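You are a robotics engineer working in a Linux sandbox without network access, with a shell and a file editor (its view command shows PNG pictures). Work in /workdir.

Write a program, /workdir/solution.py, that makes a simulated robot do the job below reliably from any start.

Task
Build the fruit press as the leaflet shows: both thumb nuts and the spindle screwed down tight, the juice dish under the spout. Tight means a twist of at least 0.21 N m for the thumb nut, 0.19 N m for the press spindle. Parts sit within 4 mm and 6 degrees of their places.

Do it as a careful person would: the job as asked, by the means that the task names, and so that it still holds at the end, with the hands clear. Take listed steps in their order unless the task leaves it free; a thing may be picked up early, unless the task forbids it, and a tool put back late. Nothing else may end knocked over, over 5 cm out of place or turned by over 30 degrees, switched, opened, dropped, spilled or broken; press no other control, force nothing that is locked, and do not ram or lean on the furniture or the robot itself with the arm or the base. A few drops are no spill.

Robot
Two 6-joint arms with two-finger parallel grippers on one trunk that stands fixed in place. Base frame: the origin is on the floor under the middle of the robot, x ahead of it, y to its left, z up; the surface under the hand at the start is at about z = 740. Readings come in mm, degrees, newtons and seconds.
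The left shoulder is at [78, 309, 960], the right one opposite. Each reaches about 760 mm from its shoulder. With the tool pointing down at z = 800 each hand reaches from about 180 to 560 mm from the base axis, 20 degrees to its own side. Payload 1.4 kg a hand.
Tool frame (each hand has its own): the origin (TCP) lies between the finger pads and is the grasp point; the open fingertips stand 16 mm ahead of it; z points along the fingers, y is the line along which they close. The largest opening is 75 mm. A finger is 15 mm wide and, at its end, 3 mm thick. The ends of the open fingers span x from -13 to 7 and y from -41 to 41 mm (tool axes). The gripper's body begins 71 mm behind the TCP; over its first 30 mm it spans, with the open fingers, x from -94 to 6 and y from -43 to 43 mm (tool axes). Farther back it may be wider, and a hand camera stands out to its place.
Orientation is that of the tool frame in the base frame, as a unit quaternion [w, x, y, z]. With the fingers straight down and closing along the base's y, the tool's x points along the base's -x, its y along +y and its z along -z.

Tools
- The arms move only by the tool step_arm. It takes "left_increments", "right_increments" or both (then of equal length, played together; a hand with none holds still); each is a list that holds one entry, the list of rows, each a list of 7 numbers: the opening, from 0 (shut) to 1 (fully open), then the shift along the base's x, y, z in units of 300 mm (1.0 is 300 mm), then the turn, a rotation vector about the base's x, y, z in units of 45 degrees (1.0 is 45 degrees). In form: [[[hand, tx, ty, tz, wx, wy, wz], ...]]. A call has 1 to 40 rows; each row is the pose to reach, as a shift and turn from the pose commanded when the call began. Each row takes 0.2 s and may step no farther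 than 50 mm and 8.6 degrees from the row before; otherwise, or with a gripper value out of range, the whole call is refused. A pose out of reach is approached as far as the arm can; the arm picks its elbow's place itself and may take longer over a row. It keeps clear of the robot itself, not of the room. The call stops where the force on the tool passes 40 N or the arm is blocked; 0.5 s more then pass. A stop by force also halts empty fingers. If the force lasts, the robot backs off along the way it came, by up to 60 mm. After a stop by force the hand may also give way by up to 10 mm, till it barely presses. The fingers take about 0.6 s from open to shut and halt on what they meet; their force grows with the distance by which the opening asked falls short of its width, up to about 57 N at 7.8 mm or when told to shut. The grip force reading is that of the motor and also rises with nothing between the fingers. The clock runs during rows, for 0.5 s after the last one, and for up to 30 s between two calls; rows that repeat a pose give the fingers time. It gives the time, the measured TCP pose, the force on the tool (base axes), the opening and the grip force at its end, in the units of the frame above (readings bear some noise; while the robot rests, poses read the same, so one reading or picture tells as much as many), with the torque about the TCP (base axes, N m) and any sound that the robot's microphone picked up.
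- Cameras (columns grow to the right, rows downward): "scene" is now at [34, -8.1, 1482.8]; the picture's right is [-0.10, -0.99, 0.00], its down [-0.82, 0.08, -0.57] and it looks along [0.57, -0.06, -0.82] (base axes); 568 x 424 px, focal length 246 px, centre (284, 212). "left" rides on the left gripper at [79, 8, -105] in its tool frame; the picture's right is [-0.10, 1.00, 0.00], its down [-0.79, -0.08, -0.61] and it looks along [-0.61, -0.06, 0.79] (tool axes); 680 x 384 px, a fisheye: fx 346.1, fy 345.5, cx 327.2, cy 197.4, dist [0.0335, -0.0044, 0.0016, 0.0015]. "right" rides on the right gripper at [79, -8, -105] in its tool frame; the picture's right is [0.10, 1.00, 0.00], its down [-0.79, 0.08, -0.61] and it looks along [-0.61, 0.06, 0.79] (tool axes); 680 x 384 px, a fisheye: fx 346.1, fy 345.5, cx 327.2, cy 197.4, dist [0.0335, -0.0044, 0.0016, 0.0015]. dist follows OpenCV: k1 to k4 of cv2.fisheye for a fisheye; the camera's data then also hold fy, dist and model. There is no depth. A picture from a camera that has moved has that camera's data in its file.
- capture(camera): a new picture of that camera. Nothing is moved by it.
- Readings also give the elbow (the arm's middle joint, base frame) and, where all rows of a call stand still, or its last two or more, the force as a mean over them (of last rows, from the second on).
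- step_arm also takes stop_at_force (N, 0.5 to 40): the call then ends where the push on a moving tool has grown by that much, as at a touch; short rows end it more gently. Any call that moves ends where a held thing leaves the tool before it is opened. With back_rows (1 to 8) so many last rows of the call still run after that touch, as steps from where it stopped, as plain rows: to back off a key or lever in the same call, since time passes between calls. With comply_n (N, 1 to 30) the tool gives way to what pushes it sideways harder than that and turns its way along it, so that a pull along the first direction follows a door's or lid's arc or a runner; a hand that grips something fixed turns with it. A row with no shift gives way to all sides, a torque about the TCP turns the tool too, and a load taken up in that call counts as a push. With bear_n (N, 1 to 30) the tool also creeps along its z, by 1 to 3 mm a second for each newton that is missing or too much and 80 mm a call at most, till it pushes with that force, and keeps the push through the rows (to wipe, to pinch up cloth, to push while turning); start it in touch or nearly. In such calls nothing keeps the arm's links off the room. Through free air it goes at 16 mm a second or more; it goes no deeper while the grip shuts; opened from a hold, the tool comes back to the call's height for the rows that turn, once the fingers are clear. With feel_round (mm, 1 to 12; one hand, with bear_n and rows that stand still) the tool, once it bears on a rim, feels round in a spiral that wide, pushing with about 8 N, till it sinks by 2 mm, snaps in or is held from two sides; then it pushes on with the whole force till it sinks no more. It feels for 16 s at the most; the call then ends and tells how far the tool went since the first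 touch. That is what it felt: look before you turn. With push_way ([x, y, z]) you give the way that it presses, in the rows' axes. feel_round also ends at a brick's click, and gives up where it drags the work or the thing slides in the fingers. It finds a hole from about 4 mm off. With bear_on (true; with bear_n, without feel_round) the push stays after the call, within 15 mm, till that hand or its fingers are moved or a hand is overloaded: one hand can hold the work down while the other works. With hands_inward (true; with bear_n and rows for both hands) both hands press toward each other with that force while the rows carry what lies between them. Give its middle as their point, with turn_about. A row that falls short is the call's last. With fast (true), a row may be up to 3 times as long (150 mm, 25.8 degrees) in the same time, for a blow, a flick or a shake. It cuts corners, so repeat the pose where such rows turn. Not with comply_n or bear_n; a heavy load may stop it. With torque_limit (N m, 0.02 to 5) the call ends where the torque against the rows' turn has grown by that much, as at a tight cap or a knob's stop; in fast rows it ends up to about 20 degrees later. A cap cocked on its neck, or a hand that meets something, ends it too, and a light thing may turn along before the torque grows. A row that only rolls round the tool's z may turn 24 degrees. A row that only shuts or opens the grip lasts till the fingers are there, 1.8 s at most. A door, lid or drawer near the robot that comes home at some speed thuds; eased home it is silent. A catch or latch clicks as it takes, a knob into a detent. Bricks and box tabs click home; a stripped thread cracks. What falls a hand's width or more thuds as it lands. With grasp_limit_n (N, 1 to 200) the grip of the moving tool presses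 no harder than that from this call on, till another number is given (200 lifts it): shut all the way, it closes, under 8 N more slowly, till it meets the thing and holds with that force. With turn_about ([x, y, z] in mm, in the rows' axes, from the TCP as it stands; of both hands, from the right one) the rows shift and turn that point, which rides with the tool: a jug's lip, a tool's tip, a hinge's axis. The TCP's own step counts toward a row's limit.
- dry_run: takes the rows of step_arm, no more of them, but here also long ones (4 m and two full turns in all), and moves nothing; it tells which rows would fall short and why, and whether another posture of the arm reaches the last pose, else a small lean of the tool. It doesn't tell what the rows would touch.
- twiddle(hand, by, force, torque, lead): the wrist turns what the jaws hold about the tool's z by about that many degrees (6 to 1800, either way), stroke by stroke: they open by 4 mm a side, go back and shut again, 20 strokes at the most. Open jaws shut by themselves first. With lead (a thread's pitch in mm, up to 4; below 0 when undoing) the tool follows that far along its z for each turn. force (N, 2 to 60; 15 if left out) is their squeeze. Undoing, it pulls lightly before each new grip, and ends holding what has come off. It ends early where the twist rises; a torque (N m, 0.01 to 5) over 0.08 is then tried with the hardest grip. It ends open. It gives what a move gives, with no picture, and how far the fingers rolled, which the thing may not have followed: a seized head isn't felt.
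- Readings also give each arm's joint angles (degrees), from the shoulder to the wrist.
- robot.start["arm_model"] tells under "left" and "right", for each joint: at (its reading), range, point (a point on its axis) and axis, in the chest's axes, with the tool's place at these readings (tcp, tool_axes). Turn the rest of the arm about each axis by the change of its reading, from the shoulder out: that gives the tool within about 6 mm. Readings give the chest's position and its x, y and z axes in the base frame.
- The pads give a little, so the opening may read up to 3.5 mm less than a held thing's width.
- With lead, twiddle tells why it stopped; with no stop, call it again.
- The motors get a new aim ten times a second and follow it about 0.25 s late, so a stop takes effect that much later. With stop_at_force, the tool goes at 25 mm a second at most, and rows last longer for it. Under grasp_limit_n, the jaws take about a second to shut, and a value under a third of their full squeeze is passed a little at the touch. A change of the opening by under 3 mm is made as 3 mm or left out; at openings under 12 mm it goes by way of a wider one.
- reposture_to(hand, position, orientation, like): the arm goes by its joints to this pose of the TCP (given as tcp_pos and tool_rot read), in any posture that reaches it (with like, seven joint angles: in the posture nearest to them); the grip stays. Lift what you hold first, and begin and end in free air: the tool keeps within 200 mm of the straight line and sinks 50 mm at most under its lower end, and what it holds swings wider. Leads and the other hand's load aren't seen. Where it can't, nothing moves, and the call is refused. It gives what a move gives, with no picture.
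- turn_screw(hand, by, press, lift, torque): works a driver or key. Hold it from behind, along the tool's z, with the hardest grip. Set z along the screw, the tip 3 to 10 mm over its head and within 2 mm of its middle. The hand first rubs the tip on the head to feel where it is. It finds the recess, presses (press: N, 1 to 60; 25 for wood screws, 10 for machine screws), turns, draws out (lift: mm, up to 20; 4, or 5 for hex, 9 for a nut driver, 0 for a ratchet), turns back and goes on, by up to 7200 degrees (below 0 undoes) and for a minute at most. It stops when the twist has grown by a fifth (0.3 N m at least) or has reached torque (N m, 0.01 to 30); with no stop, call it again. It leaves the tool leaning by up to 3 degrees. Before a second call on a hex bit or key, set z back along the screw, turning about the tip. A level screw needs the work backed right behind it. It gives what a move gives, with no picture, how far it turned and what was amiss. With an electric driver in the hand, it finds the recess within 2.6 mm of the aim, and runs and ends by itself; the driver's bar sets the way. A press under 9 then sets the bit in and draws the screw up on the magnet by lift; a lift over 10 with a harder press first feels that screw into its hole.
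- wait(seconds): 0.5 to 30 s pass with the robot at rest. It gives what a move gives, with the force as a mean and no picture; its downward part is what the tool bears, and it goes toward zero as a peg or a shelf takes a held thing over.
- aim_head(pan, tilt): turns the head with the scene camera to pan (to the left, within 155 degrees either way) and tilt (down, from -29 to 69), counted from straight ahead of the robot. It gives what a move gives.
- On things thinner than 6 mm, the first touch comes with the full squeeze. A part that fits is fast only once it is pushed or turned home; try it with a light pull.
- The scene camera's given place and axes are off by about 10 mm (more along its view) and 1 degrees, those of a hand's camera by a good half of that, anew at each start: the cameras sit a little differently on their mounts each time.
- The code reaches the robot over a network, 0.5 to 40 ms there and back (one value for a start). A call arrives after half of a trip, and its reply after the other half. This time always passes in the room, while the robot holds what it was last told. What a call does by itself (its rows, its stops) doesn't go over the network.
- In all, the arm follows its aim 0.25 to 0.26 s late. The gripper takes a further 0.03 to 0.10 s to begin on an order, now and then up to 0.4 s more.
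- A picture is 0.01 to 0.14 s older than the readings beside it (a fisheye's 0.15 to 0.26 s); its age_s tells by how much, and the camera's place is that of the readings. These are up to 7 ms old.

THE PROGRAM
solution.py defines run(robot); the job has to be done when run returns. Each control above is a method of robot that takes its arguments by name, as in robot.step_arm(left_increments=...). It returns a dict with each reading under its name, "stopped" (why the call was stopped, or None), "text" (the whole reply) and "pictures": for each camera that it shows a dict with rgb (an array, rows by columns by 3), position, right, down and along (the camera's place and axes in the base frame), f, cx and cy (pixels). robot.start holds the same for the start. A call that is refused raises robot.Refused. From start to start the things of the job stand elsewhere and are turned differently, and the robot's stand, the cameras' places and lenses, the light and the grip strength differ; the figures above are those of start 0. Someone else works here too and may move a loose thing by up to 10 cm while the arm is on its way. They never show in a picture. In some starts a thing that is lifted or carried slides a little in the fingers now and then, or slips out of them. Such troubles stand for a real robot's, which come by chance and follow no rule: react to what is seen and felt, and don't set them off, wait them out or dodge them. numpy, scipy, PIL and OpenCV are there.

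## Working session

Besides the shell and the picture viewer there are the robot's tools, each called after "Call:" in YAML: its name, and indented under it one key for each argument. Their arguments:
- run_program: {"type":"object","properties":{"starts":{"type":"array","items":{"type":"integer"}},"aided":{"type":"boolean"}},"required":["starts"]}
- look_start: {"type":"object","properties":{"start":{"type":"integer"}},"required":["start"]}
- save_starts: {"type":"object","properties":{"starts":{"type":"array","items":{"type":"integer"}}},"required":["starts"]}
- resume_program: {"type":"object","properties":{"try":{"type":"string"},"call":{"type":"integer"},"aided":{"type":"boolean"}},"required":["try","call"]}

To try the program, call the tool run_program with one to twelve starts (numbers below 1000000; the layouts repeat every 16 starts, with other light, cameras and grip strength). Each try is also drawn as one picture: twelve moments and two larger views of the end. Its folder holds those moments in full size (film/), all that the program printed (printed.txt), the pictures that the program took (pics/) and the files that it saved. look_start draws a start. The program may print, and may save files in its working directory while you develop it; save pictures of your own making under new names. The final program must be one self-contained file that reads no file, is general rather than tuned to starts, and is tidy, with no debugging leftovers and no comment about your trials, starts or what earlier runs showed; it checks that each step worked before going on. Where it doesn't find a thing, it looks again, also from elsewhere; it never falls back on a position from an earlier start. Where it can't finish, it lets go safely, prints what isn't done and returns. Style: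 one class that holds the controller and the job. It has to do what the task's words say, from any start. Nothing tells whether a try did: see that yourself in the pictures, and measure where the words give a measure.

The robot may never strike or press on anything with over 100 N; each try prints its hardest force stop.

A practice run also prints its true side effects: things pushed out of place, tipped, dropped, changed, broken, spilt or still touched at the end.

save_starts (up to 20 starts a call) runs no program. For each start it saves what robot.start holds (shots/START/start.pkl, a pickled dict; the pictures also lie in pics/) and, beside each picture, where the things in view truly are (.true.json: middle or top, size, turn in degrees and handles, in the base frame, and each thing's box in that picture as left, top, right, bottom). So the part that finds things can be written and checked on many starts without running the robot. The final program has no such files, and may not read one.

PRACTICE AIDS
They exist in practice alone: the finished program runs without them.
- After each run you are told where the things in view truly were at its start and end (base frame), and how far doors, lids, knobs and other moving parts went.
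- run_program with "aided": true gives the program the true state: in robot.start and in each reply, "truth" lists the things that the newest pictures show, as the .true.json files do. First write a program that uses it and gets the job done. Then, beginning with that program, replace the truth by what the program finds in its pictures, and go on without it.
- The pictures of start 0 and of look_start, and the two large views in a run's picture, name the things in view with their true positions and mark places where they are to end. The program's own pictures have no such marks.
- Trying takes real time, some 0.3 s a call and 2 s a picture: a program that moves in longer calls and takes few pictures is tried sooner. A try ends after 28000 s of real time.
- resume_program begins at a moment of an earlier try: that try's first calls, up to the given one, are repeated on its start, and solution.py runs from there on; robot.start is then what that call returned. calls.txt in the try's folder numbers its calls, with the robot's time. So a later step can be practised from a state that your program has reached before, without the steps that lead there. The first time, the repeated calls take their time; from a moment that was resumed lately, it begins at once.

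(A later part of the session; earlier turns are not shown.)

Call:
run_program:
  starts: [49,55,56,58,61,63,59,60,57,54,52,69]

```text
start 49: the program ran to its end; ended at 2078 s after 1000 calls; force stops 0; side effects: none; picture: runs/045_start49/film.png
truly, at the start (base frame, mm): press base middle [487.0, -35.0, 836.0], turned -94.0 degrees; beech stave middle [573.0, 357.0, 787.0], turned -89.0 degrees; beech stave middle [574.0, 307.0, 787.0], turned -89.0 degrees; beech stave middle [574.0, 257.0, 787.0], turned -89.0 degrees; beech stave middle [575.0, 207.0, 787.0], turned -89.0 degrees; beech stave middle [575.0, 157.0, 787.0], turned -89.0 degrees; beech stave middle [508.0, 357.0, 787.0], turned -89.0 degrees; beech stave middle [509.0, 307.0, 787.0], turned -89.0 degrees; beech stave middle [509.0, 257.0, 787.0], turned -89.0 degrees; beech stave middle [510.0, 207.0, 787.0], turned -89.0 degrees; beech stave middle [510.0, 157.0, 787.0], turned -89.0 degrees; steel hoop middle [390.0, 205.0, 752.0], turned -89.0 degrees; pressing plate middle [538.0, -270.0, 789.0], turned -90.0 degrees; cross beam middle [343.0, -340.0, 753.0], turned -90.0 degrees; juice dish middle [409.0, 362.0, 761.0], turned 60.0 degrees; thumb nut middle [442.0, -240.0, 754.0], turned -23.0 degrees
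truly, at the end (base frame, mm): press base middle [487.0, -35.0, 836.0], turned -94.0 degrees; beech stave middle [534.0, -86.0, 842.0], turned -165.0 degrees; beech stave middle [560.0, -69.0, 842.0], turned -130.0 degrees; beech stave middle [472.0, -34.0, 842.0], turned -94.0 degrees; beech stave middle [572.0, -41.0, 842.0], turned -94.0 degrees; beech stave middle [484.0, -5.0, 842.0], turned -130.0 degrees; beech stave middle [565.0, -11.0, 842.0], turned 122.0 degrees; beech stave middle [479.0, -64.0, 842.0], turned 122.0 degrees; beech stave middle [503.0, -84.0, 842.0], turned -21.0 degrees; beech stave middle [510.0, 11.0, 842.0], turned 14.0 degrees; beech stave middle [540.0, 9.0, 842.0], turned -23.0 degrees; steel hoop middle [521.0, -36.0, 880.0], turned -131.0 degrees; pressing plate middle [521.0, -37.0, 858.0], turned -94.0 degrees; cross beam middle [522.0, -38.0, 913.0], turned -94.0 degrees; juice dish middle [415.0, -31.0, 771.0], turned -178.0 degrees; thumb nut middle [529.0, 67.0, 930.0], turned -105.0 degrees
Trying again: there is no free way for the left arm.
Trying again: the right arm was stopped on its way.
The thumb nut is tight at 0.55 N m.
Trying again: the thumb nut did not come up.
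The thumb nut is tight at 0.42 N m.
Trying again: the right arm was stopped on its way.
The spindle is tight at 0.49 N m.
The fruit press is built.

start 55: the program ran to its end; ended at 1927 s after 930 calls; force stops 0; side effects: none; picture: runs/045_start55/film.png
truly, at the start (base frame, mm): press base middle [433.0, -40.0, 836.0], turned -90.0 degrees; beech stave middle [512.0, 365.0, 787.0], turned -87.0 degrees; beech stave middle [515.0, 315.0, 787.0], turned -87.0 degrees; beech stave middle [517.0, 265.0, 787.0], turned -87.0 degrees; beech stave middle [520.0, 215.0, 787.0], turned -87.0 degrees; beech stave middle [523.0, 165.0, 787.0], turned -87.0 degrees; beech stave middle [447.0, 362.0, 787.0], turned -87.0 degrees; beech stave middle [450.0, 312.0, 787.0], turned -87.0 degrees; beech stave middle [452.0, 262.0, 787.0], turned -87.0 degrees; beech stave middle [455.0, 212.0, 787.0], turned -87.0 degrees; beech stave middle [458.0, 162.0, 787.0], turned -87.0 degrees; steel hoop middle [336.0, 185.0, 752.0], turned -30.0 degrees; pressing plate middle [505.0, -255.0, 789.0], turned -90.0 degrees; cross beam middle [310.0, -326.0, 753.0], turned -90.0 degrees; juice dish middle [380.0, 369.0, 761.0], turned -112.0 degrees; thumb nut middle [416.0, -212.0, 754.0], turned 129.0 degrees
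truly, at the end (base frame, mm): press base middle [433.0, -40.0, 836.0], turned -90.0 degrees; beech stave middle [509.0, -69.0, 842.0], turned -126.0 degrees; beech stave middle [483.0, -87.0, 842.0], turned -162.0 degrees; beech stave middle [418.0, -40.0, 842.0], turned -90.0 degrees; beech stave middle [427.0, -69.0, 842.0], turned -54.0 degrees; beech stave middle [508.0, -10.0, 842.0], turned -54.0 degrees; beech stave middle [483.0, 8.0, 842.0], turned 162.0 degrees; beech stave middle [427.0, -10.0, 842.0], turned -126.0 degrees; beech stave middle [452.0, -87.0, 842.0], turned -17.0 degrees; beech stave middle [518.0, -40.0, 842.0], turned -90.0 degrees; beech stave middle [453.0, 7.0, 842.0], turned 18.0 degrees; steel hoop middle [467.0, -39.0, 880.0], turned -67.0 degrees; pressing plate middle [469.0, -38.0, 858.0], turned -87.0 degrees; cross beam middle [468.0, -40.0, 913.0], turned -90.0 degrees; juice dish middle [360.0, -40.0, 771.0], turned 5.0 degrees; thumb nut middle [468.0, 65.0, 930.0], turned 48.0 degrees
The thumb nut is tight at 0.44 N m.
The thumb nut is tight at 0.52 N m.
The spindle is tight at 0.49 N m.
The fruit press is built.

start 56: the program ran to its end; ended at 1515 s after 746 calls; force stops 0; side effects: none; picture: runs/045_start56/film.png
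truly, at the start (base frame, mm): press base middle [477.0, 3.0, 836.0], turned -92.0 degrees; beech stave middle [570.0, 406.0, 787.0], turned -88.0 degrees; beech stave middle [572.0, 356.0, 787.0], turned -88.0 degrees; beech stave middle [574.0, 306.0, 787.0], turned -88.0 degrees; beech stave middle [576.0, 256.0, 787.0], turned -88.0 degrees; beech stave middle [578.0, 206.0, 787.0], turned -88.0 degrees; beech stave middle [505.0, 403.0, 787.0], turned -88.0 degrees; beech stave middle [507.0, 354.0, 787.0], turned -88.0 degrees; beech stave middle [509.0, 304.0, 787.0], turned -88.0 degrees; beech stave middle [511.0, 254.0, 787.0], turned -88.0 degrees; beech stave middle [513.0, 204.0, 787.0], turned -88.0 degrees; steel hoop middle [391.0, 249.0, 752.0], turned -88.0 degrees; pressing plate middle [544.0, -227.0, 789.0], turned -90.0 degrees; cross beam middle [367.0, -315.0, 753.0], turned -87.0 degrees; juice dish middle [356.0, 480.0, 756.0], turned 29.0 degrees; thumb nut middle [444.0, -194.0, 754.0], turned -62.0 degrees
truly, at the end (base frame, mm): press base middle [477.0, 3.0, 836.0], turned -92.0 degrees; beech stave middle [473.0, 32.0, 843.0], turned -128.0 degrees; beech stave middle [562.0, 0.0, 842.0], turned -92.0 degrees; beech stave middle [525.0, 326.0, 749.0], turned 1.0 degrees; beech stave middle [552.0, -29.0, 842.0], turned -128.0 degrees; beech stave middle [526.0, -47.0, 842.0], turned -164.0 degrees; beech stave middle [515.0, 58.0, 844.0], turned -168.0 degrees; beech stave middle [503.0, 357.0, 793.0], turned -88.0 degrees; beech stave middle [505.0, 307.0, 774.0], turned 147.0 degrees; beech stave middle [495.0, -46.0, 842.0], turned -20.0 degrees; beech stave middle [531.0, 45.0, 843.0], turned -20.0 degrees; steel hoop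 middle [386.0, 249.0, 752.0], turned -88.0 degrees; pressing plate middle [544.0, -227.0, 789.0], turned -90.0 degrees; cross beam middle [367.0, -315.0, 753.0], turned -87.0 degrees; juice dish middle [356.0, 480.0, 756.0], turned 29.0 degrees; thumb nut middle [444.0, -194.0, 754.0], turned -62.0 degrees
Trying again: no stave is to be seen.
Trying again: no stave is to be seen.
Trying again: no stave is to be seen.
Trying again: no stave is to be seen.
Trying again: no stave is to be seen.
Giving up, as no stave is to be seen. Not done: stave, stave, stave, hoop, pressing plate, cross beam, thumb nut, thumb nut, spindle, juice dish.

start 58: the program ran to its end; ended at 1983 s after 946 calls; force stops 0; side effects: none; picture: runs/045_start58/film.png
truly, at the start (base frame, mm): press base middle [449.0, 8.0, 836.0], turned -96.0 degrees; beech stave middle [576.0, 407.0, 787.0], turned -93.0 degrees; beech stave middle [573.0, 357.0, 787.0], turned -93.0 degrees; beech stave middle [571.0, 307.0, 787.0], turned -93.0 degrees; beech stave middle [568.0, 257.0, 787.0], turned -93.0 degrees; beech stave middle [566.0, 207.0, 787.0], turned -93.0 degrees; beech stave middle [511.0, 410.0, 787.0], turned -93.0 degrees; beech stave middle [508.0, 360.0, 787.0], turned -93.0 degrees; beech stave middle [506.0, 310.0, 787.0], turned -93.0 degrees; beech stave middle [503.0, 260.0, 787.0], turned -93.0 degrees; beech stave middle [501.0, 210.0, 787.0], turned -93.0 degrees; steel hoop middle [383.0, 266.0, 752.0], turned -93.0 degrees; pressing plate middle [538.0, -220.0, 789.0], turned -90.0 degrees; cross beam middle [343.0, -290.0, 753.0], turned -90.0 degrees; juice dish middle [426.0, 397.0, 761.0], turned -162.0 degrees; thumb nut middle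 [280.0, -266.0, 749.0], turned 83.0 degrees
truly, at the end (base frame, mm): press base middle [449.0, 8.0, 836.0], turned -96.0 degrees; beech stave middle [473.0, 53.0, 842.0], turned -168.0 degrees; beech stave middle [434.0, 9.0, 842.0], turned 84.0 degrees; beech stave middle [441.0, -21.0, 842.0], turned -60.0 degrees; beech stave middle [495.0, -44.0, 842.0], turned -167.0 degrees; beech stave middle [522.0, -29.0, 842.0], turned -132.0 degrees; beech stave middle [464.0, -41.0, 842.0], turned 157.0 degrees; beech stave middle [527.0, 30.0, 842.0], turned 120.0 degrees; beech stave middle [446.0, 38.0, 842.0], turned 48.0 degrees; beech stave middle [504.0, 51.0, 842.0], turned -24.0 degrees; steel hoop middle [483.0, 5.0, 880.0], turned -108.0 degrees; pressing plate middle [485.0, 6.0, 858.0], turned -83.0 degrees; cross beam middle [484.0, 5.0, 913.0], turned -96.0 degrees; juice dish middle [376.0, 15.0, 771.0], turned -51.0 degrees; thumb nut middle [473.0, -100.0, 930.0], turned -25.0 degrees; thumb nut middle [494.0, 109.0, 930.0], turned -119.0 degrees
The thumb nut is tight at 0.48 N m.
The thumb nut is tight at 0.49 N m.
Trying again: the spindle is not where it was.
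The spindle is tight at 0.43 N m.
The fruit press is built.

start 61: the program ran to its end; ended at 1876 s after 940 calls; force stops 0; side effects: none; picture: runs/045_start61/film.png
truly, at the start (base frame, mm): press base middle [446.0, -27.0, 836.0], turned -88.0 degrees; beech stave middle [518.0, 360.0, 787.0], turned -90.0 degrees; beech stave middle [518.0, 310.0, 787.0], turned -90.0 degrees; beech stave middle [518.0, 260.0, 787.0], turned -90.0 degrees; beech stave middle [518.0, 210.0, 787.0], turned -90.0 degrees; beech stave middle [518.0, 160.0, 787.0], turned -90.0 degrees; beech stave middle [453.0, 360.0, 787.0], turned -90.0 degrees; beech stave middle [453.0, 310.0, 787.0], turned -90.0 degrees; beech stave middle [453.0, 260.0, 787.0], turned -90.0 degrees; beech stave middle [453.0, 210.0, 787.0], turned -90.0 degrees; beech stave middle [453.0, 160.0, 787.0], turned -90.0 degrees; steel hoop middle [333.0, 210.0, 752.0], turned -90.0 degrees; pressing plate middle [488.0, -270.0, 789.0], turned -90.0 degrees; cross beam middle [293.0, -340.0, 753.0], turned -90.0 degrees; juice dish middle [380.0, 329.0, 761.0], turned -167.0 degrees; thumb nut middle [384.0, -222.0, 754.0], turned -142.0 degrees
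truly, at the end (base frame, mm): press base middle [446.0, -27.0, 836.0], turned -88.0 degrees; beech stave middle [431.0, -28.0, 842.0], turned 93.0 degrees; beech stave middle [522.0, -53.0, 842.0], turned -124.0 degrees; beech stave middle [498.0, -72.0, 842.0], turned -160.0 degrees; beech stave middle [441.0, -56.0, 842.0], turned -52.0 degrees; beech stave middle [464.0, 21.0, 842.0], turned 20.0 degrees; beech stave middle [531.0, -23.0, 842.0], turned 92.0 degrees; beech stave middle [520.0, 5.0, 842.0], turned 128.0 degrees; beech stave middle [439.0, 2.0, 842.0], turned 56.0 degrees; beech stave middle [467.0, -73.0, 842.0], turned -15.0 degrees; beech stave middle [494.0, 23.0, 842.0], turned -16.0 degrees; steel hoop middle [480.0, -24.0, 880.0], turned -136.0 degrees; pressing plate middle [480.0, -25.0, 858.0], turned -83.0 degrees; cross beam middle [481.0, -25.0, 913.0], turned -88.0 degrees; juice dish middle [372.0, -30.0, 771.0], turned -31.0 degrees; thumb nut middle [476.0, 79.0, 930.0], turned 139.0 degrees
The thumb nut is tight at 0.45 N m.
The thumb nut is tight at 0.57 N m.
The spindle is tight at 0.48 N m.
The fruit press is built.

start 63: the program ran to its end; ended at 2136 s after 1044 calls; force stops 0; side effects: press spindle on the floor; picture: runs/045_start63/film.png
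truly, at the start (base frame, mm): press base middle [434.0, -39.0, 836.0], turned -91.0 degrees; beech stave middle [518.0, 360.0, 787.0], turned -90.0 degrees; beech stave middle [518.0, 310.0, 787.0], turned -90.0 degrees; beech stave middle [518.0, 260.0, 787.0], turned -90.0 degrees; beech stave middle [518.0, 210.0, 787.0], turned -90.0 degrees; beech stave middle [518.0, 160.0, 787.0], turned -90.0 degrees; beech stave middle [453.0, 360.0, 787.0], turned -90.0 degrees; beech stave middle [453.0, 310.0, 787.0], turned -90.0 degrees; beech stave middle [453.0, 260.0, 787.0], turned -90.0 degrees; beech stave middle [453.0, 210.0, 787.0], turned -90.0 degrees; beech stave middle [453.0, 160.0, 787.0], turned -90.0 degrees; steel hoop middle [344.0, 187.0, 752.0], turned 157.0 degrees; pressing plate middle [494.0, -268.0, 789.0], turned -92.0 degrees; cross beam middle [296.0, -330.0, 753.0], turned -92.0 degrees; juice dish middle [307.0, 370.0, 761.0], turned -131.0 degrees; thumb nut middle [379.0, -273.0, 754.0], turned -92.0 degrees
truly, at the end (base frame, mm): press base middle [434.0, -39.0, 836.0], turned -91.0 degrees; beech stave middle [419.0, -39.0, 842.0], turned 89.0 degrees; beech stave middle [509.0, -69.0, 842.0], turned -127.0 degrees; beech stave middle [484.0, -87.0, 842.0], turned -163.0 degrees; beech stave middle [429.0, -68.0, 842.0], turned -55.0 degrees; beech stave middle [454.0, 9.0, 842.0], turned 17.0 degrees; beech stave middle [519.0, -40.0, 842.0], turned 90.0 degrees; beech stave middle [510.0, -10.0, 842.0], turned 124.0 degrees; beech stave middle [429.0, -9.0, 842.0], turned -127.0 degrees; beech stave middle [453.0, -87.0, 842.0], turned -17.0 degrees; beech stave middle [485.0, 8.0, 842.0], turned -19.0 degrees; steel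 hoop middle [469.0, -38.0, 880.0], turned 80.0 degrees; pressing plate middle [468.0, -37.0, 858.0], turned -90.0 degrees; cross beam middle [469.0, -39.0, 913.0], turned -91.0 degrees; juice dish middle [307.0, 368.0, 761.0], turned -131.0 degrees; thumb nut middle [468.0, -144.0, 930.0], turned -114.0 degrees
The thumb nut is tight at 0.54 N m.
The thumb nut is tight at 0.51 N m.
Trying again: the spindle is not where it was.
Trying again: no spindle is to be seen.
Trying again: no spindle is to be seen.
Trying again: no spindle is to be seen.
Trying again: no spindle is to be seen.
Giving up, as no spindle is to be seen. Not done: spindle, juice dish.

start 59: the program ran to its end; ended at 2014 s after 1006 calls; force stops 0; side effects: none; picture: runs/045_start59/film.png
truly, at the start (base frame, mm): press base middle [482.0, -36.0, 836.0], turned -90.0 degrees; beech stave middle [568.0, 367.0, 787.0], turned -86.0 degrees; beech stave middle [572.0, 317.0, 787.0], turned -86.0 degrees; beech stave middle [575.0, 267.0, 787.0], turned -86.0 degrees; beech stave middle [579.0, 217.0, 787.0], turned -86.0 degrees; beech stave middle [583.0, 167.0, 787.0], turned -86.0 degrees; beech stave middle [503.0, 362.0, 787.0], turned -86.0 degrees; beech stave middle [507.0, 312.0, 787.0], turned -86.0 degrees; beech stave middle [511.0, 262.0, 787.0], turned -86.0 degrees; beech stave middle [514.0, 212.0, 787.0], turned -86.0 degrees; beech stave middle [518.0, 162.0, 787.0], turned -86.0 degrees; steel hoop middle [425.0, 191.0, 752.0], turned 99.0 degrees; pressing plate middle [539.0, -258.0, 789.0], turned -90.0 degrees; cross beam middle [343.0, -326.0, 753.0], turned -90.0 degrees; juice dish middle [443.0, 345.0, 761.0], turned -54.0 degrees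; thumb nut middle [414.0, -238.0, 754.0], turned -38.0 degrees
truly, at the end (base frame, mm): press base middle [482.0, -36.0, 836.0], turned -90.0 degrees; beech stave middle [532.0, -83.0, 842.0], turned -162.0 degrees; beech stave middle [557.0, -65.0, 842.0], turned -127.0 degrees; beech stave middle [558.0, -6.0, 842.0], turned -54.0 degrees; beech stave middle [567.0, -36.0, 842.0], turned -90.0 degrees; beech stave middle [476.0, -6.0, 842.0], turned -126.0 degrees; beech stave middle [476.0, -65.0, 842.0], turned 126.0 degrees; beech stave middle [467.0, -35.0, 842.0], turned -90.0 degrees; beech stave middle [501.0, -84.0, 842.0], turned -18.0 degrees; beech stave middle [533.0, 12.0, 842.0], turned -18.0 degrees; beech stave middle [502.0, 12.0, 842.0], turned 18.0 degrees; steel hoop middle [517.0, -36.0, 880.0], turned 170.0 degrees; pressing plate middle [515.0, -35.0, 858.0], turned -88.0 degrees; cross beam middle [516.0, -36.0, 913.0], turned -90.0 degrees; juice dish middle [409.0, -37.0, 771.0], turned 61.0 degrees; thumb nut middle [517.0, -141.0, 930.0], turned -59.0 degrees
Trying again: the pressing plate is not where it was.
The thumb nut is tight at 0.43 N m.
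The thumb nut is tight at 0.27 N m.
Trying again: the fingers missed the spindle.
The spindle is tight at 0.63 N m.
The fruit press is built.

start 60: the program ran to its end; ended at 1804 s after 923 calls; force stops 0; side effects: none; picture: runs/045_start60/film.png
truly, at the start (base frame, mm): press base middle [471.0, 4.0, 836.0], turned -86.0 degrees; beech stave middle [581.0, 411.0, 787.0], turned -91.0 degrees; beech stave middle [580.0, 361.0, 787.0], turned -91.0 degrees; beech stave middle [579.0, 311.0, 787.0], turned -91.0 degrees; beech stave middle [577.0, 261.0, 787.0], turned -91.0 degrees; beech stave middle [576.0, 211.0, 787.0], turned -91.0 degrees; beech stave middle [516.0, 412.0, 787.0], turned -91.0 degrees; beech stave middle [515.0, 362.0, 787.0], turned -91.0 degrees; beech stave middle [514.0, 312.0, 787.0], turned -91.0 degrees; beech stave middle [513.0, 262.0, 787.0], turned -91.0 degrees; beech stave middle [511.0, 212.0, 787.0], turned -91.0 degrees; steel hoop middle [410.0, 255.0, 752.0], turned -71.0 degrees; pressing plate middle [542.0, -222.0, 789.0], turned -91.0 degrees; cross beam middle [345.0, -288.0, 753.0], turned -91.0 degrees; juice dish middle [441.0, 383.0, 761.0], turned -86.0 degrees; thumb nut middle [461.0, -174.0, 754.0], turned 155.0 degrees
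truly, at the end (base frame, mm): press base middle [471.0, 4.0, 836.0], turned -86.0 degrees; beech stave middle [456.0, 4.0, 842.0], turned -87.0 degrees; beech stave middle [463.0, 33.0, 842.0], turned -122.0 degrees; beech stave middle [524.0, -40.0, 842.0], turned -159.0 degrees; beech stave middle [548.0, -20.0, 842.0], turned -122.0 degrees; beech stave middle [555.0, 10.0, 842.0], turned -86.0 degrees; beech stave middle [493.0, -42.0, 842.0], turned 165.0 degrees; beech stave middle [518.0, 55.0, 842.0], turned 166.0 degrees; beech stave middle [467.0, -25.0, 842.0], turned 130.0 degrees; beech stave middle [544.0, 38.0, 842.0], turned -50.0 degrees; beech stave middle [487.0, 53.0, 842.0], turned 22.0 degrees; steel hoop middle [507.0, 6.0, 880.0], turned -143.0 degrees; pressing plate middle [505.0, 8.0, 858.0], turned -82.0 degrees; cross beam middle [506.0, 6.0, 913.0], turned -86.0 degrees; juice dish middle [399.0, -1.0, 771.0], turned 25.0 degrees; thumb nut middle [513.0, -98.0, 930.0], turned 66.0 degrees
The thumb nut is tight at 0.56 N m.
The thumb nut is tight at 0.45 N m.
The spindle is tight at 0.74 N m.
The fruit press is built.

start 57: the program ran to its end; ended at 2099 s after 1019 calls; force stops 0; side effects: none; picture: runs/045_start57/film.png
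truly, at the start (base frame, mm): press base middle [451.0, -33.0, 836.0], turned -87.0 degrees; beech stave middle [568.0, 360.0, 787.0], turned -90.0 degrees; beech stave middle [568.0, 310.0, 787.0], turned -90.0 degrees; beech stave middle [568.0, 260.0, 787.0], turned -90.0 degrees; beech stave middle [568.0, 210.0, 787.0], turned -90.0 degrees; beech stave middle [568.0, 160.0, 787.0], turned -90.0 degrees; beech stave middle [503.0, 360.0, 787.0], turned -90.0 degrees; beech stave middle [503.0, 310.0, 787.0], turned -90.0 degrees; beech stave middle [503.0, 260.0, 787.0], turned -90.0 degrees; beech stave middle [503.0, 210.0, 787.0], turned -90.0 degrees; beech stave middle [503.0, 160.0, 787.0], turned -90.0 degrees; steel hoop middle [383.0, 210.0, 752.0], turned -90.0 degrees; pressing plate middle [553.0, -289.0, 789.0], turned -95.0 degrees; cross beam middle [353.0, -343.0, 753.0], turned -95.0 degrees; juice dish middle [406.0, 438.0, 756.0], turned -145.0 degrees; thumb nut middle [454.0, -262.0, 754.0], turned 145.0 degrees
truly, at the end (base frame, mm): press base middle [451.0, -33.0, 836.0], turned -87.0 degrees; beech stave middle [535.0, -28.0, 842.0], turned -87.0 degrees; beech stave middle [436.0, -34.0, 842.0], turned -86.0 degrees; beech stave middle [528.0, -58.0, 842.0], turned -123.0 degrees; beech stave middle [444.0, -4.0, 842.0], turned -122.0 degrees; beech stave middle [504.0, -78.0, 842.0], turned -159.0 degrees; beech stave middle [469.0, 13.0, 843.0], turned -159.0 degrees; beech stave middle [447.0, -63.0, 842.0], turned 129.0 degrees; beech stave middle [525.0, 0.0, 842.0], turned -51.0 degrees; beech stave middle [499.0, 17.0, 842.0], turned -15.0 degrees; beech stave middle [473.0, -80.0, 842.0], turned -15.0 degrees; steel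 hoop middle [485.0, -30.0, 880.0], turned 19.0 degrees; pressing plate middle [485.0, -31.0, 858.0], turned -91.0 degrees; cross beam middle [485.0, -32.0, 913.0], turned -87.0 degrees; juice dish middle [380.0, -37.0, 771.0], turned -36.0 degrees; thumb nut middle [491.0, -136.0, 930.0], turned 134.0 degrees
Trying again: the right arm did not get where it was sent.
The thumb nut is tight at 0.49 N m.
The thumb nut is tight at 0.74 N m.
Trying again: the spindle is not where it was.
The spindle is tight at 0.48 N m.
The fruit press is built.

start 54: the program ran to its end; ended at 2036 s after 995 calls; force stops 0; side effects: none; picture: runs/045_start54/film.png
truly, at the start (base frame, mm): press base middle [499.0, -7.0, 836.0], turned -6.0 degrees; beech stave middle [576.0, 420.0, 787.0], turned -89.0 degrees; beech stave middle [577.0, 370.0, 787.0], turned -89.0 degrees; beech stave middle [578.0, 320.0, 787.0], turned -89.0 degrees; beech stave middle [579.0, 270.0, 787.0], turned -89.0 degrees; beech stave middle [580.0, 220.0, 787.0], turned -89.0 degrees; beech stave middle [511.0, 419.0, 787.0], turned -89.0 degrees; beech stave middle [512.0, 369.0, 787.0], turned -89.0 degrees; beech stave middle [513.0, 319.0, 787.0], turned -89.0 degrees; beech stave middle [514.0, 269.0, 787.0], turned -89.0 degrees; beech stave middle [515.0, 219.0, 787.0], turned -89.0 degrees; steel hoop middle [384.0, 250.0, 752.0], turned -34.0 degrees; pressing plate middle [533.0, -231.0, 789.0], turned 43.0 degrees; cross beam middle [343.0, -290.0, 753.0], turned -90.0 degrees; juice dish middle [347.0, 426.0, 761.0], turned 78.0 degrees; thumb nut middle [282.0, -307.0, 749.0], turned 111.0 degrees
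truly, at the end (base frame, mm): press base middle [499.0, -7.0, 836.0], turned -6.0 degrees; beech stave middle [498.0, -22.0, 842.0], turned 174.0 degrees; beech stave middle [508.0, 78.0, 842.0], turned 174.0 degrees; beech stave middle [478.0, 71.0, 842.0], turned -150.0 degrees; beech stave middle [457.0, 47.0, 842.0], turned -114.0 degrees; beech stave middle [548.0, 7.0, 842.0], turned -114.0 degrees; beech stave middle [528.0, -16.0, 842.0], turned -149.0 degrees; beech stave middle [536.0, 65.0, 842.0], turned 138.0 degrees; beech stave middle [470.0, -10.0, 842.0], turned 139.0 degrees; beech stave middle [454.0, 17.0, 842.0], turned -77.0 degrees; beech stave middle [552.0, 39.0, 842.0], turned -78.0 degrees; steel hoop middle [504.0, 28.0, 880.0], turned 176.0 degrees; pressing plate middle [500.0, 27.0, 858.0], turned 56.0 degrees; cross beam middle [502.0, 27.0, 913.0], turned -6.0 degrees; juice dish middle [492.0, -79.0, 771.0], turned -55.0 degrees; thumb nut middle [398.0, 38.0, 930.0], turned 15.0 degrees
Trying again: the cross beam did not come up.
The thumb nut is tight at 0.53 N m.
The thumb nut is tight at 0.34 N m.
The spindle is tight at 0.55 N m.
The fruit press is built.

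start 52: the program ran to its end; ended at 1874 s after 905 calls; force stops 0; side effects: none; picture: runs/045_start52/film.png
truly, at the start (base frame, mm): press base middle [407.0, -89.0, 836.0], turned -84.0 degrees; beech stave middle [520.0, 319.0, 787.0], turned -89.0 degrees; beech stave middle [521.0, 269.0, 787.0], turned -89.0 degrees; beech stave middle [522.0, 219.0, 787.0], turned -89.0 degrees; beech stave middle [523.0, 169.0, 787.0], turned -89.0 degrees; beech stave middle [524.0, 119.0, 787.0], turned -89.0 degrees; beech stave middle [455.0, 318.0, 787.0], turned -89.0 degrees; beech stave middle [456.0, 268.0, 787.0], turned -89.0 degrees; beech stave middle [457.0, 218.0, 787.0], turned -89.0 degrees; beech stave middle [458.0, 168.0, 787.0], turned -89.0 degrees; beech stave middle [459.0, 118.0, 787.0], turned -89.0 degrees; steel hoop middle [338.0, 165.0, 752.0], turned -89.0 degrees; pressing plate middle [488.0, -320.0, 789.0], turned -90.0 degrees; cross beam middle [293.0, -390.0, 753.0], turned -90.0 degrees; juice dish middle [345.0, 283.0, 761.0], turned 44.0 degrees; thumb nut middle [395.0, -308.0, 754.0], turned 92.0 degrees
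truly, at the end (base frame, mm): press base middle [407.0, -89.0, 836.0], turned -84.0 degrees; beech stave middle [462.0, -130.0, 842.0], turned -156.0 degrees; beech stave middle [421.0, -39.0, 842.0], turned 24.0 degrees; beech stave middle [492.0, -79.0, 842.0], turned -84.0 degrees; beech stave middle [405.0, -118.0, 842.0], turned -48.0 degrees; beech stave middle [392.0, -90.0, 842.0], turned -84.0 degrees; beech stave middle [400.0, -61.0, 843.0], turned 60.0 degrees; beech stave middle [479.0, -51.0, 842.0], turned -48.0 degrees; beech stave middle [485.0, -109.0, 842.0], turned -119.0 degrees; beech stave middle [452.0, -36.0, 842.0], turned -12.0 degrees; beech stave middle [432.0, -134.0, 842.0], turned -12.0 degrees; steel hoop middle [440.0, -84.0, 880.0], turned -93.0 degrees; pressing plate middle [440.0, -85.0, 858.0], turned -79.0 degrees; cross beam middle [442.0, -85.0, 913.0], turned -84.0 degrees; juice dish middle [335.0, -98.0, 771.0], turned -118.0 degrees; thumb nut middle [453.0, -189.0, 930.0], turned -148.0 degrees
Trying again: the pressing plate is not where it was.
The thumb nut is tight at 0.46 N m.
The thumb nut is tight at 0.51 N m.
The spindle is tight at 0.73 N m.
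The fruit press is built.

start 69: the program ran to its end; ended at 2232 s after 1081 calls; force stops 0; side effects: none; picture: runs/045_start69/film.png
truly, at the start (base frame, mm): press base middle [439.0, -93.0, 836.0], turned 179.0 degrees; beech stave middle [516.0, 311.0, 787.0], turned -89.0 degrees; beech stave middle [517.0, 261.0, 787.0], turned -89.0 degrees; beech stave middle [518.0, 211.0, 787.0], turned -89.0 degrees; beech stave middle [519.0, 161.0, 787.0], turned -89.0 degrees; beech stave middle [520.0, 111.0, 787.0], turned -89.0 degrees; beech stave middle [451.0, 309.0, 787.0], turned -89.0 degrees; beech stave middle [452.0, 259.0, 787.0], turned -89.0 degrees; beech stave middle [453.0, 209.0, 787.0], turned -89.0 degrees; beech stave middle [454.0, 159.0, 787.0], turned -89.0 degrees; beech stave middle [455.0, 109.0, 787.0], turned -89.0 degrees; steel hoop middle [334.0, 157.0, 752.0], turned -89.0 degrees; pressing plate middle [488.0, -320.0, 789.0], turned -90.0 degrees; cross beam middle [293.0, -390.0, 753.0], turned -90.0 degrees; juice dish middle [309.0, 275.0, 761.0], turned -161.0 degrees; thumb nut middle [230.0, -444.0, 749.0], turned -55.0 degrees
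truly, at the end (base frame, mm): press base middle [439.0, -93.0, 836.0], turned 179.0 degrees; beech stave middle [438.0, -178.0, 842.0], turned 179.0 degrees; beech stave middle [410.0, -87.0, 842.0], turned -145.0 degrees; beech stave middle [486.0, -113.0, 842.0], turned -73.0 degrees; beech stave middle [408.0, -168.0, 842.0], turned -37.0 degrees; beech stave middle [467.0, -169.0, 842.0], turned -145.0 degrees; beech stave middle [391.0, -142.0, 842.0], turned 107.0 degrees; beech stave middle [391.0, -112.0, 842.0], turned -109.0 degrees; beech stave middle [468.0, -88.0, 842.0], turned -37.0 degrees; beech stave middle [439.0, -78.0, 842.0], turned -1.0 degrees; beech stave middle [485.0, -144.0, 842.0], turned -109.0 degrees; steel hoop middle [438.0, -128.0, 880.0], turned -35.0 degrees; pressing plate middle [439.0, -128.0, 858.0], turned 155.0 degrees; cross beam middle [439.0, -128.0, 913.0], turned -1.0 degrees; juice dish middle [441.0, -21.0, 771.0], turned -132.0 degrees; thumb nut middle [543.0, -130.0, 930.0], turned 63.0 degrees
Trying again: the stave does not go in.
The thumb nut is tight at 0.62 N m.
Trying again: the right hand met something.
The thumb nut is tight at 0.59 N m.
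The spindle is tight at 0.76 N m.
The fruit press is built.
```

```bash
cd /workdir; ls runs/045_start56 runs/045_start56/film; ls runs/045_start56/pics | wc -l; ls runs/045_start56/pics | head -5; awk '{print $NF}' runs/045_start56/calls.txt | sort | uniq -c; sed -n 225,330p runs/045_start56/calls.txt | awk '{printf "%s:%s%s ", $1,$2,($4=="capture"?"C":"")}'; cat tools/mont.py
```

```text
runs/045_start56:
calls.txt
film
film.png
pics
printed.txt
solution.py

runs/045_start56/film:
00_0s.png
01_38s.png
02_75s.png
03_161s.png
04_228s.png
05_319s.png
06_510s.png
07_701s.png
08_943s.png
09_1105s.png
10_1296s.png
11_1515s.png
824
000_left.json
000_left.png
000_right.json
000_right.png
000_scene.json
      1 aim_head
    409 capture
    336 step_arm
225:451.9C 226:454.9 227:455.2C 228:459.6 229:459.9C 230:463.7 231:464.0C 232:466.8 233:467.2C 234:467.5C 235:471.6 236:471.9C 237:475.4 238:475.8C 239:479.0 240:479.4C 241:479.7C 242:482.1 243:483.8 244:486.0 245:486.3C 246:486.6C 247:487.0C 248:493.7 249:494.0C 250:494.3C 251:496.4 252:500.2 253:500.5C 254:500.9C 255:504.6 256:505.0C 257:505.3C 258:505.7C 259:506.1C 260:507.3 261:510.4 262:516.0 263:516.3C 264:517.5 265:520.2 266:520.6C 267:520.9C 268:521.3C 269:521.6C 270:526.0 271:531.2 272:531.5C 273:531.9C 274:534.6 275:535.0C 276:535.3C 277:536.9 278:538.6 279:542.0 280:542.3C 281:542.6C 282:552.4 283:556.1 284:556.4C 285:558.6 286:562.3 287:562.6C 288:563.0C 289:569.4 290:569.7C 291:570.0C 292:570.4C 293:570.8C 294:571.8 295:575.1 296:580.9 297:583.0 298:583.3C 299:585.0 300:591.5 301:591.9C 302:592.2C 303:598.6 304:599.0C 305:599.3C 306:599.7C 307:600.0C 308:601.2 309:604.6 310:610.3 311:610.7C 312:611.0C 313:612.2 314:615.1 315:615.5C 316:615.8C 317:616.2C 318:616.5C 319:621.5 320:625.9 321:626.2C 322:629.0 323:629.3C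 324:629.6C 325:631.6 326:633.1 327:636.5 328:636.8C 329:637.2C 330:643.6 import sys,cv2,numpy as np
# mont.py out cols scale [rot] files...
out,cols,sc=sys.argv[1],int(sys.argv[2]),float(sys.argv[3]);fs=sys.argv[4:]
rot=fs[0]=='rot'
if rot: fs=fs[1:]
ims=[]
for f in fs:
    im=cv2.imread(f)
    if rot and 'scene' not in f: im=im[::-1,::-1]
    im=cv2.resize(im,None,fx=sc,fy=sc,interpolation=cv2.INTER_CUBIC if sc>1 else cv2.INTER_AREA)
    cv2.putText(im,f.split('/')[-1][:-4],(4,14),0,.5,(0,255,255),1);ims.append(im)
H=max(i.shape[0] for i in ims);W=max(i.shape[1] for i in ims)
ims=[cv2.copyMakeBorder(i,0,H-i.shape[0],0,W-i.shape[1],0) for i in ims]
while len(ims)%cols: ims.append(ims[0]*0)
cv2.imwrite(out,np.vstack([np.hstack(ims[i:i+cols]) for i in range(0,len(ims),cols)]))
```

View /workdir/runs/045_start56/film.png

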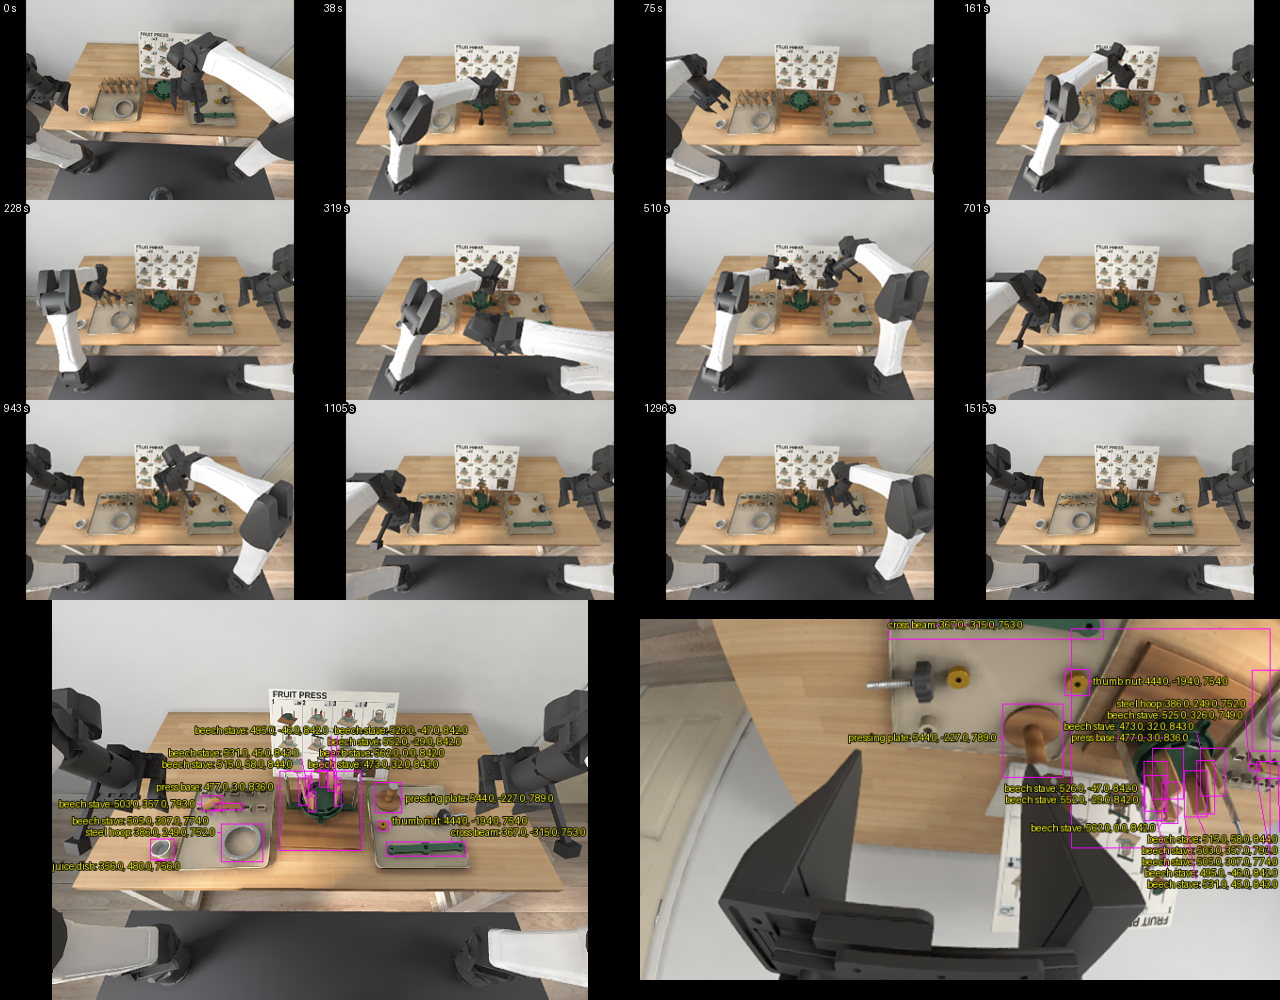

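```bash
cd /workdir; cd runs/045_start56/pics; ls *.png | sed -n '112,175p' | tr '\n' ' '; cat 130_left.json 2>/dev/null | head -c 600; cd /workdir; awk '$4=="capture"{n++; printf "%d=%s(%s) ", n,$1,$2}' runs/045_start56/calls.txt | cut -d' ' -f100-175
```

```text
242_left.png 243_left.png 245_left.png 248_left.png 251_left.png 253_left.png 254_left.png 256_left.png 258_left.png 259_left.png 261_left.png 264_left.png 266_left.png 268_left.png 269_left.png 271_left.png 273_left.png 275_left.png 276_left.png 281_left.png 282_left.png 283_left.png 285_left.png 286_left.png 289_right.png 290_right.png 292_right.png 293_right.png 294_left.png 295_left.png 300_left.png 303_left.png 304_left.png 305_right.png 306_right.png 309_left.png 310_left.png 312_left.png 313_left.png 318_left.png 319_left.png 322_left.png 325_right.png 326_right.png 329_right.png 330_right.png 331_left.png 332_left.png 337_left.png 340_right.png 341_right.png 343_right.png 344_right.png 345_left.png 347_left.png 351_left.png 352_left.png 355_left.png 356_left.png 357_right.png 358_right.png 361_left.png 363_left.png 364_left.png 100=192(359.8) 101=193(360.1) 102=196(366.2) 103=198(369.2) 104=200(371.9) 105=202(375.2) 106=204(378.9) 107=206(382.2) 108=208(387.1) 109=210(390.6) 110=211(391.0) 111=213(394.2) 112=215(399.4) 113=217(433.0) 114=219(438.7) 115=220(439.1) 116=222(447.1) 117=224(451.6) 118=225(451.9) 119=227(455.2) 120=229(459.9) 121=231(464.0) 122=233(467.2) 123=234(467.5) 124=236(471.9) 125=238(475.8) 126=240(479.4) 127=241(479.7) 128=245(486.3) 129=246(486.6) 130=247(487.0) 131=249(494.0) 132=250(494.3) 133=253(500.5) 134=254(500.9) 135=256(505.0) 136=257(505.3) 137=258(505.7) 138=259(506.1) 139=263(516.3) 140=266(520.6) 141=267(520.9) 142=268(521.3) 143=269(521.6) 144=272(531.5) 145=273(531.9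) 146=275(535.0) 147=276(535.3) 148=280(542.3) 149=281(542.6) 150=284(556.4) 151=287(562.6) 152=288(563.0) 153=290(569.7) 154=291(570.0) 155=292(570.4) 156=293(570.8) 157=298(583.3) 158=301(591.9) 159=302(592.2) 160=304(599.0) 161=305(599.3) 162=306(599.7) 163=307(600.0) 164=311(610.7) 165=312(611.0) 166=315(615.5) 167=316(615.8) 168=317(616.2) 169=318(616.5) 170=321(626.2) 171=323(629.3) 172=324(629.6) 173=328(636.8) 174=329(637.2) 175=331(643.9)
```

```bash
cd /workdir; cat > tools/pm.py <<'E'
# pm.py run "[capture indices]" scale cols -> view/a.png, labelled with capture no, call and time
import sys,glob,cv2,numpy as np
d='/workdir/runs/'+sys.argv[1];idx=eval(sys.argv[2]);sc=float(sys.argv[3]);cols=int(sys.argv[4])
fs=sorted(glob.glob(d+'/pics/*.png'),key=lambda f:int(f.split('/')[-1].split('_')[0]))[3:]
caps=[l.split() for l in open(d+'/calls.txt') if l.split()[-1]=='capture']
ims=[]
for k in idx:
    f=fs[k-1];im=cv2.imread(f)
    if 'scene' not in f: im=im[::-1,::-1]
    im=cv2.resize(im,(int(680*sc),int(384*sc)),interpolation=cv2.INTER_AREA)
    cv2.putText(im,'%d %s c%s %ss'%(k,f.split('_')[-1][0],caps[k-1][0],caps[k-1][1]),(3,13),0,.42,(0,255,255),1);ims.append(im)
while len(ims)%cols: ims.append(ims[0]*0)
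cv2.imwrite('/workdir/view/a.png',np.vstack([np.hstack(ims[i:i+cols]) for i in range(0,len(ims),cols)]))
E
python tools/pm.py 045_start56 "list(range(94,122))" 0.5 4
```

```text
(no output)
```

View /workdir/view/a.png

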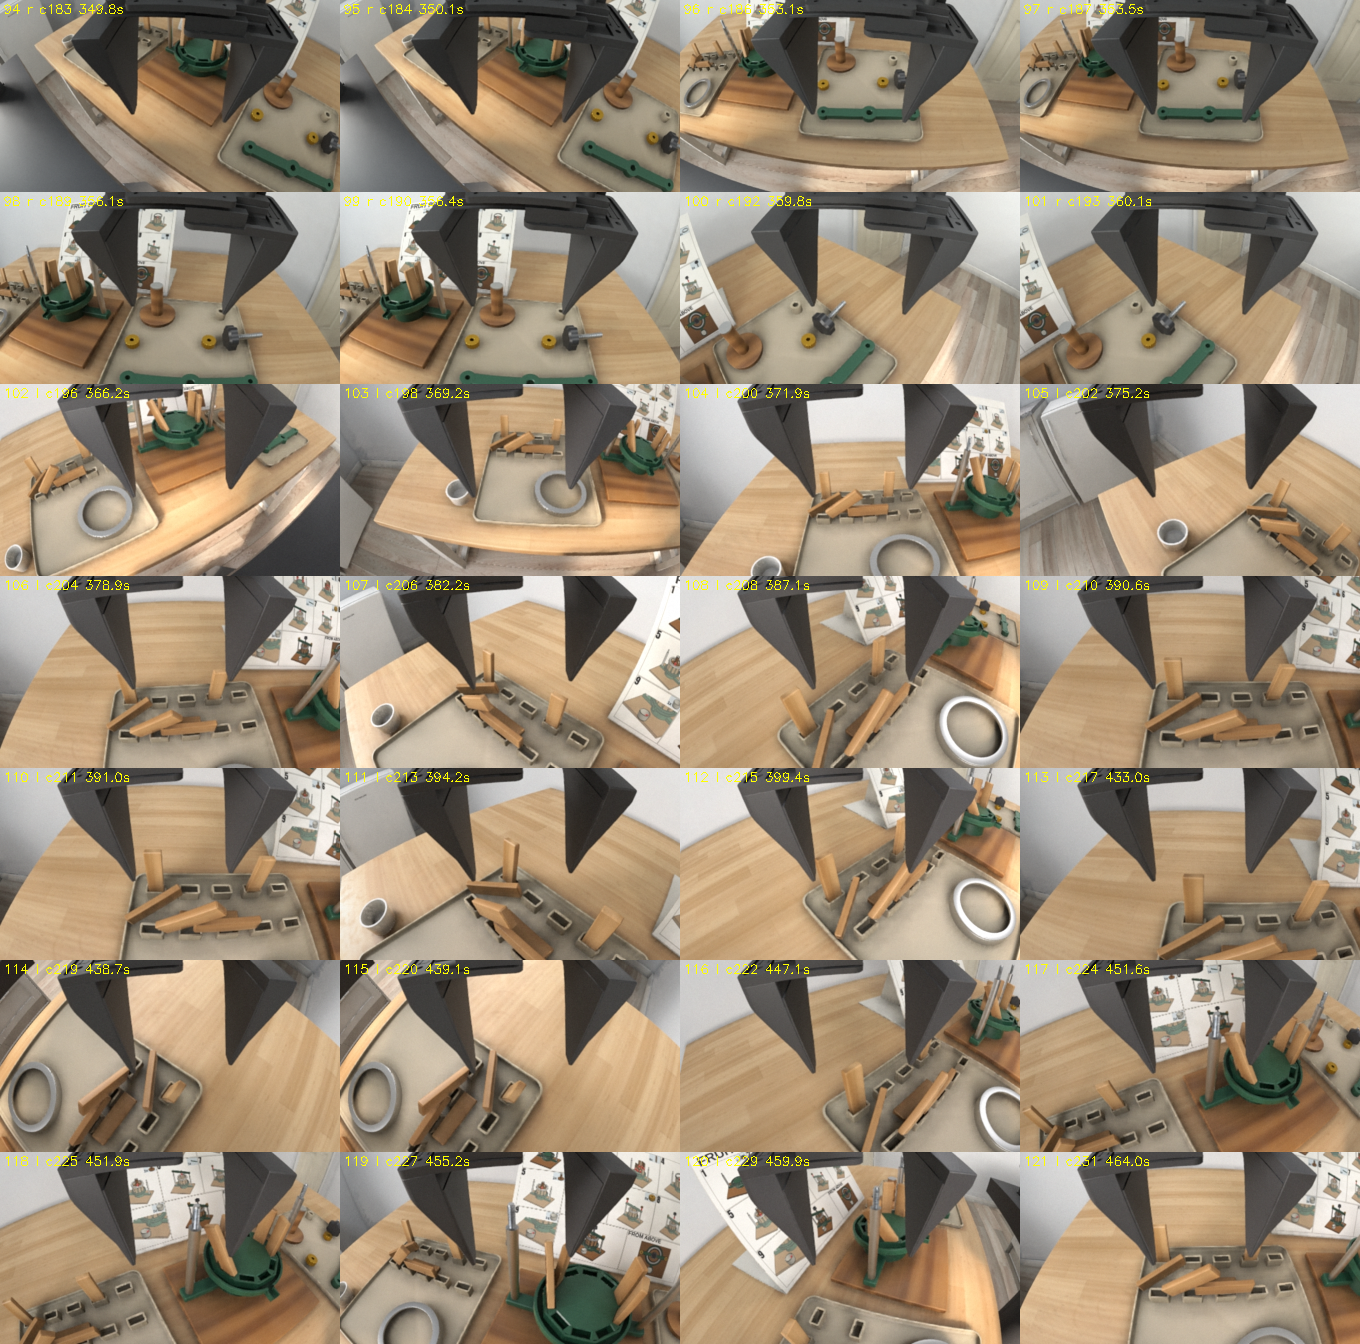

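```bash
cd /workdir; python tools/pm.py 045_start56 "list(range(78,94))" 0.5 4; sed -n 150,183p runs/045_start56/calls.txt | awk '{printf "%s:%s%s ", $1,$2,($4=="capture"?"C":"")}'
```

```text
150:284.9C 151:285.2C 152:288.2 153:288.6C 154:290.8 155:292.3 156:295.6 157:296.0C 158:296.3C 159:303.0 160:303.4C 161:305.3 162:308.6 163:308.9C 164:309.2C 165:313.8 166:314.1C 167:314.5C 168:314.9C 169:315.9 170:319.0 171:324.6 172:324.9C 173:325.9 174:329.0 175:329.4C 176:329.7C 177:330.1C 178:339.4 179:343.0 180:343.3C 181:346.4 182:349.4 183:349.8C 
```

View /workdir/view/a.png

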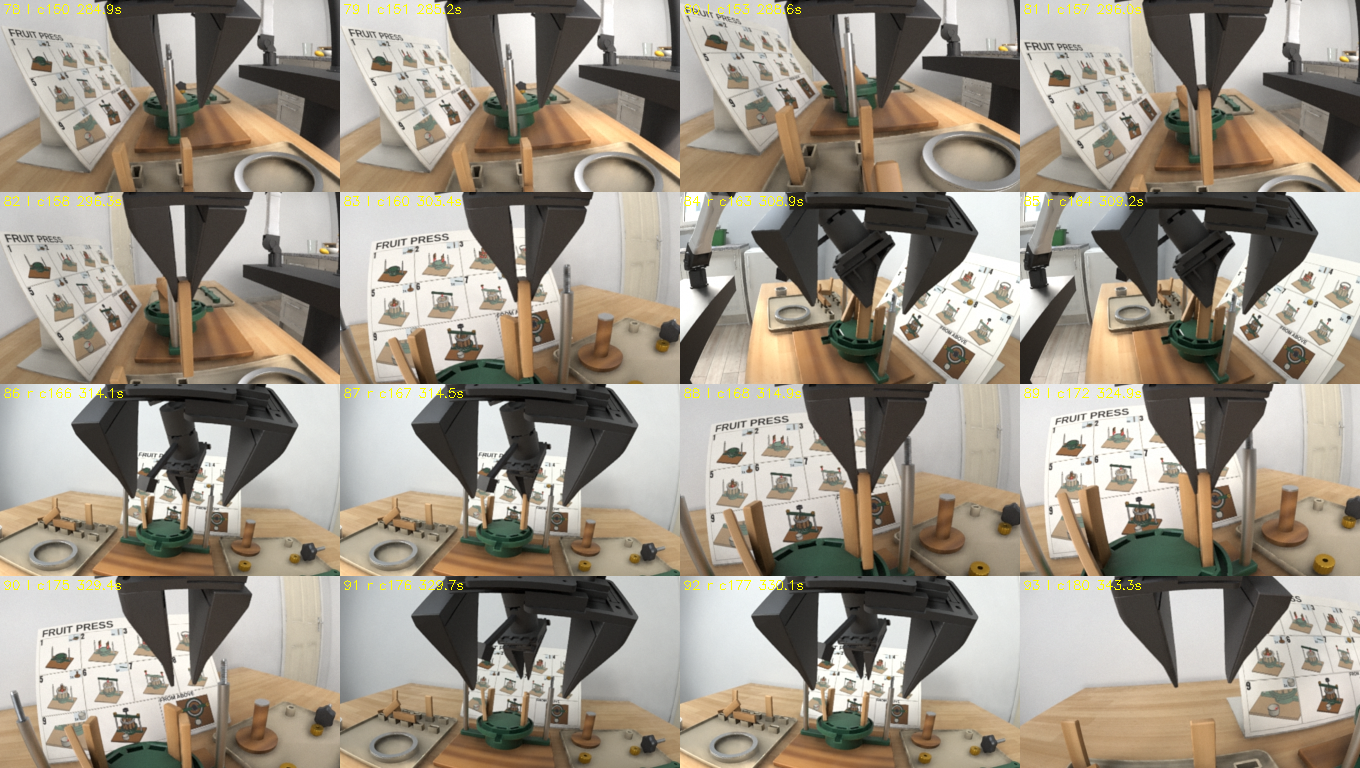

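```bash
cd /workdir; python tools/pm.py 045_start56 "[50,52,54,56,58,60,62,64,66,68,70,72,73,74,75,76,77,78,80,81]" 0.5 4; sed -n 108,150p runs/045_start56/calls.txt | awk '{printf "%s:%s%s ", $1,$2,($4=="capture"?"C":"")}'
```

```text
108:203.0C 109:204.0 110:207.1 111:207.5C 112:207.8C 113:208.2C 114:216.2 115:221.5 116:221.8C 117:224.8 118:225.2C 119:225.5C 120:227.9 121:228.8 122:229.9 123:231.5 124:234.8 125:235.2C 126:235.5C 127:241.9 128:242.2C 129:242.6C 130:244.4 131:249.1 132:249.4C 133:249.7C 134:254.3 135:254.6C 136:254.9C 137:255.3C 138:256.4 139:259.5 140:265.1 141:267.2 142:267.5C 143:269.2 144:272.3 145:272.6C 146:273.0C 147:273.3C 148:279.5 149:284.6 150:284.9C 
```

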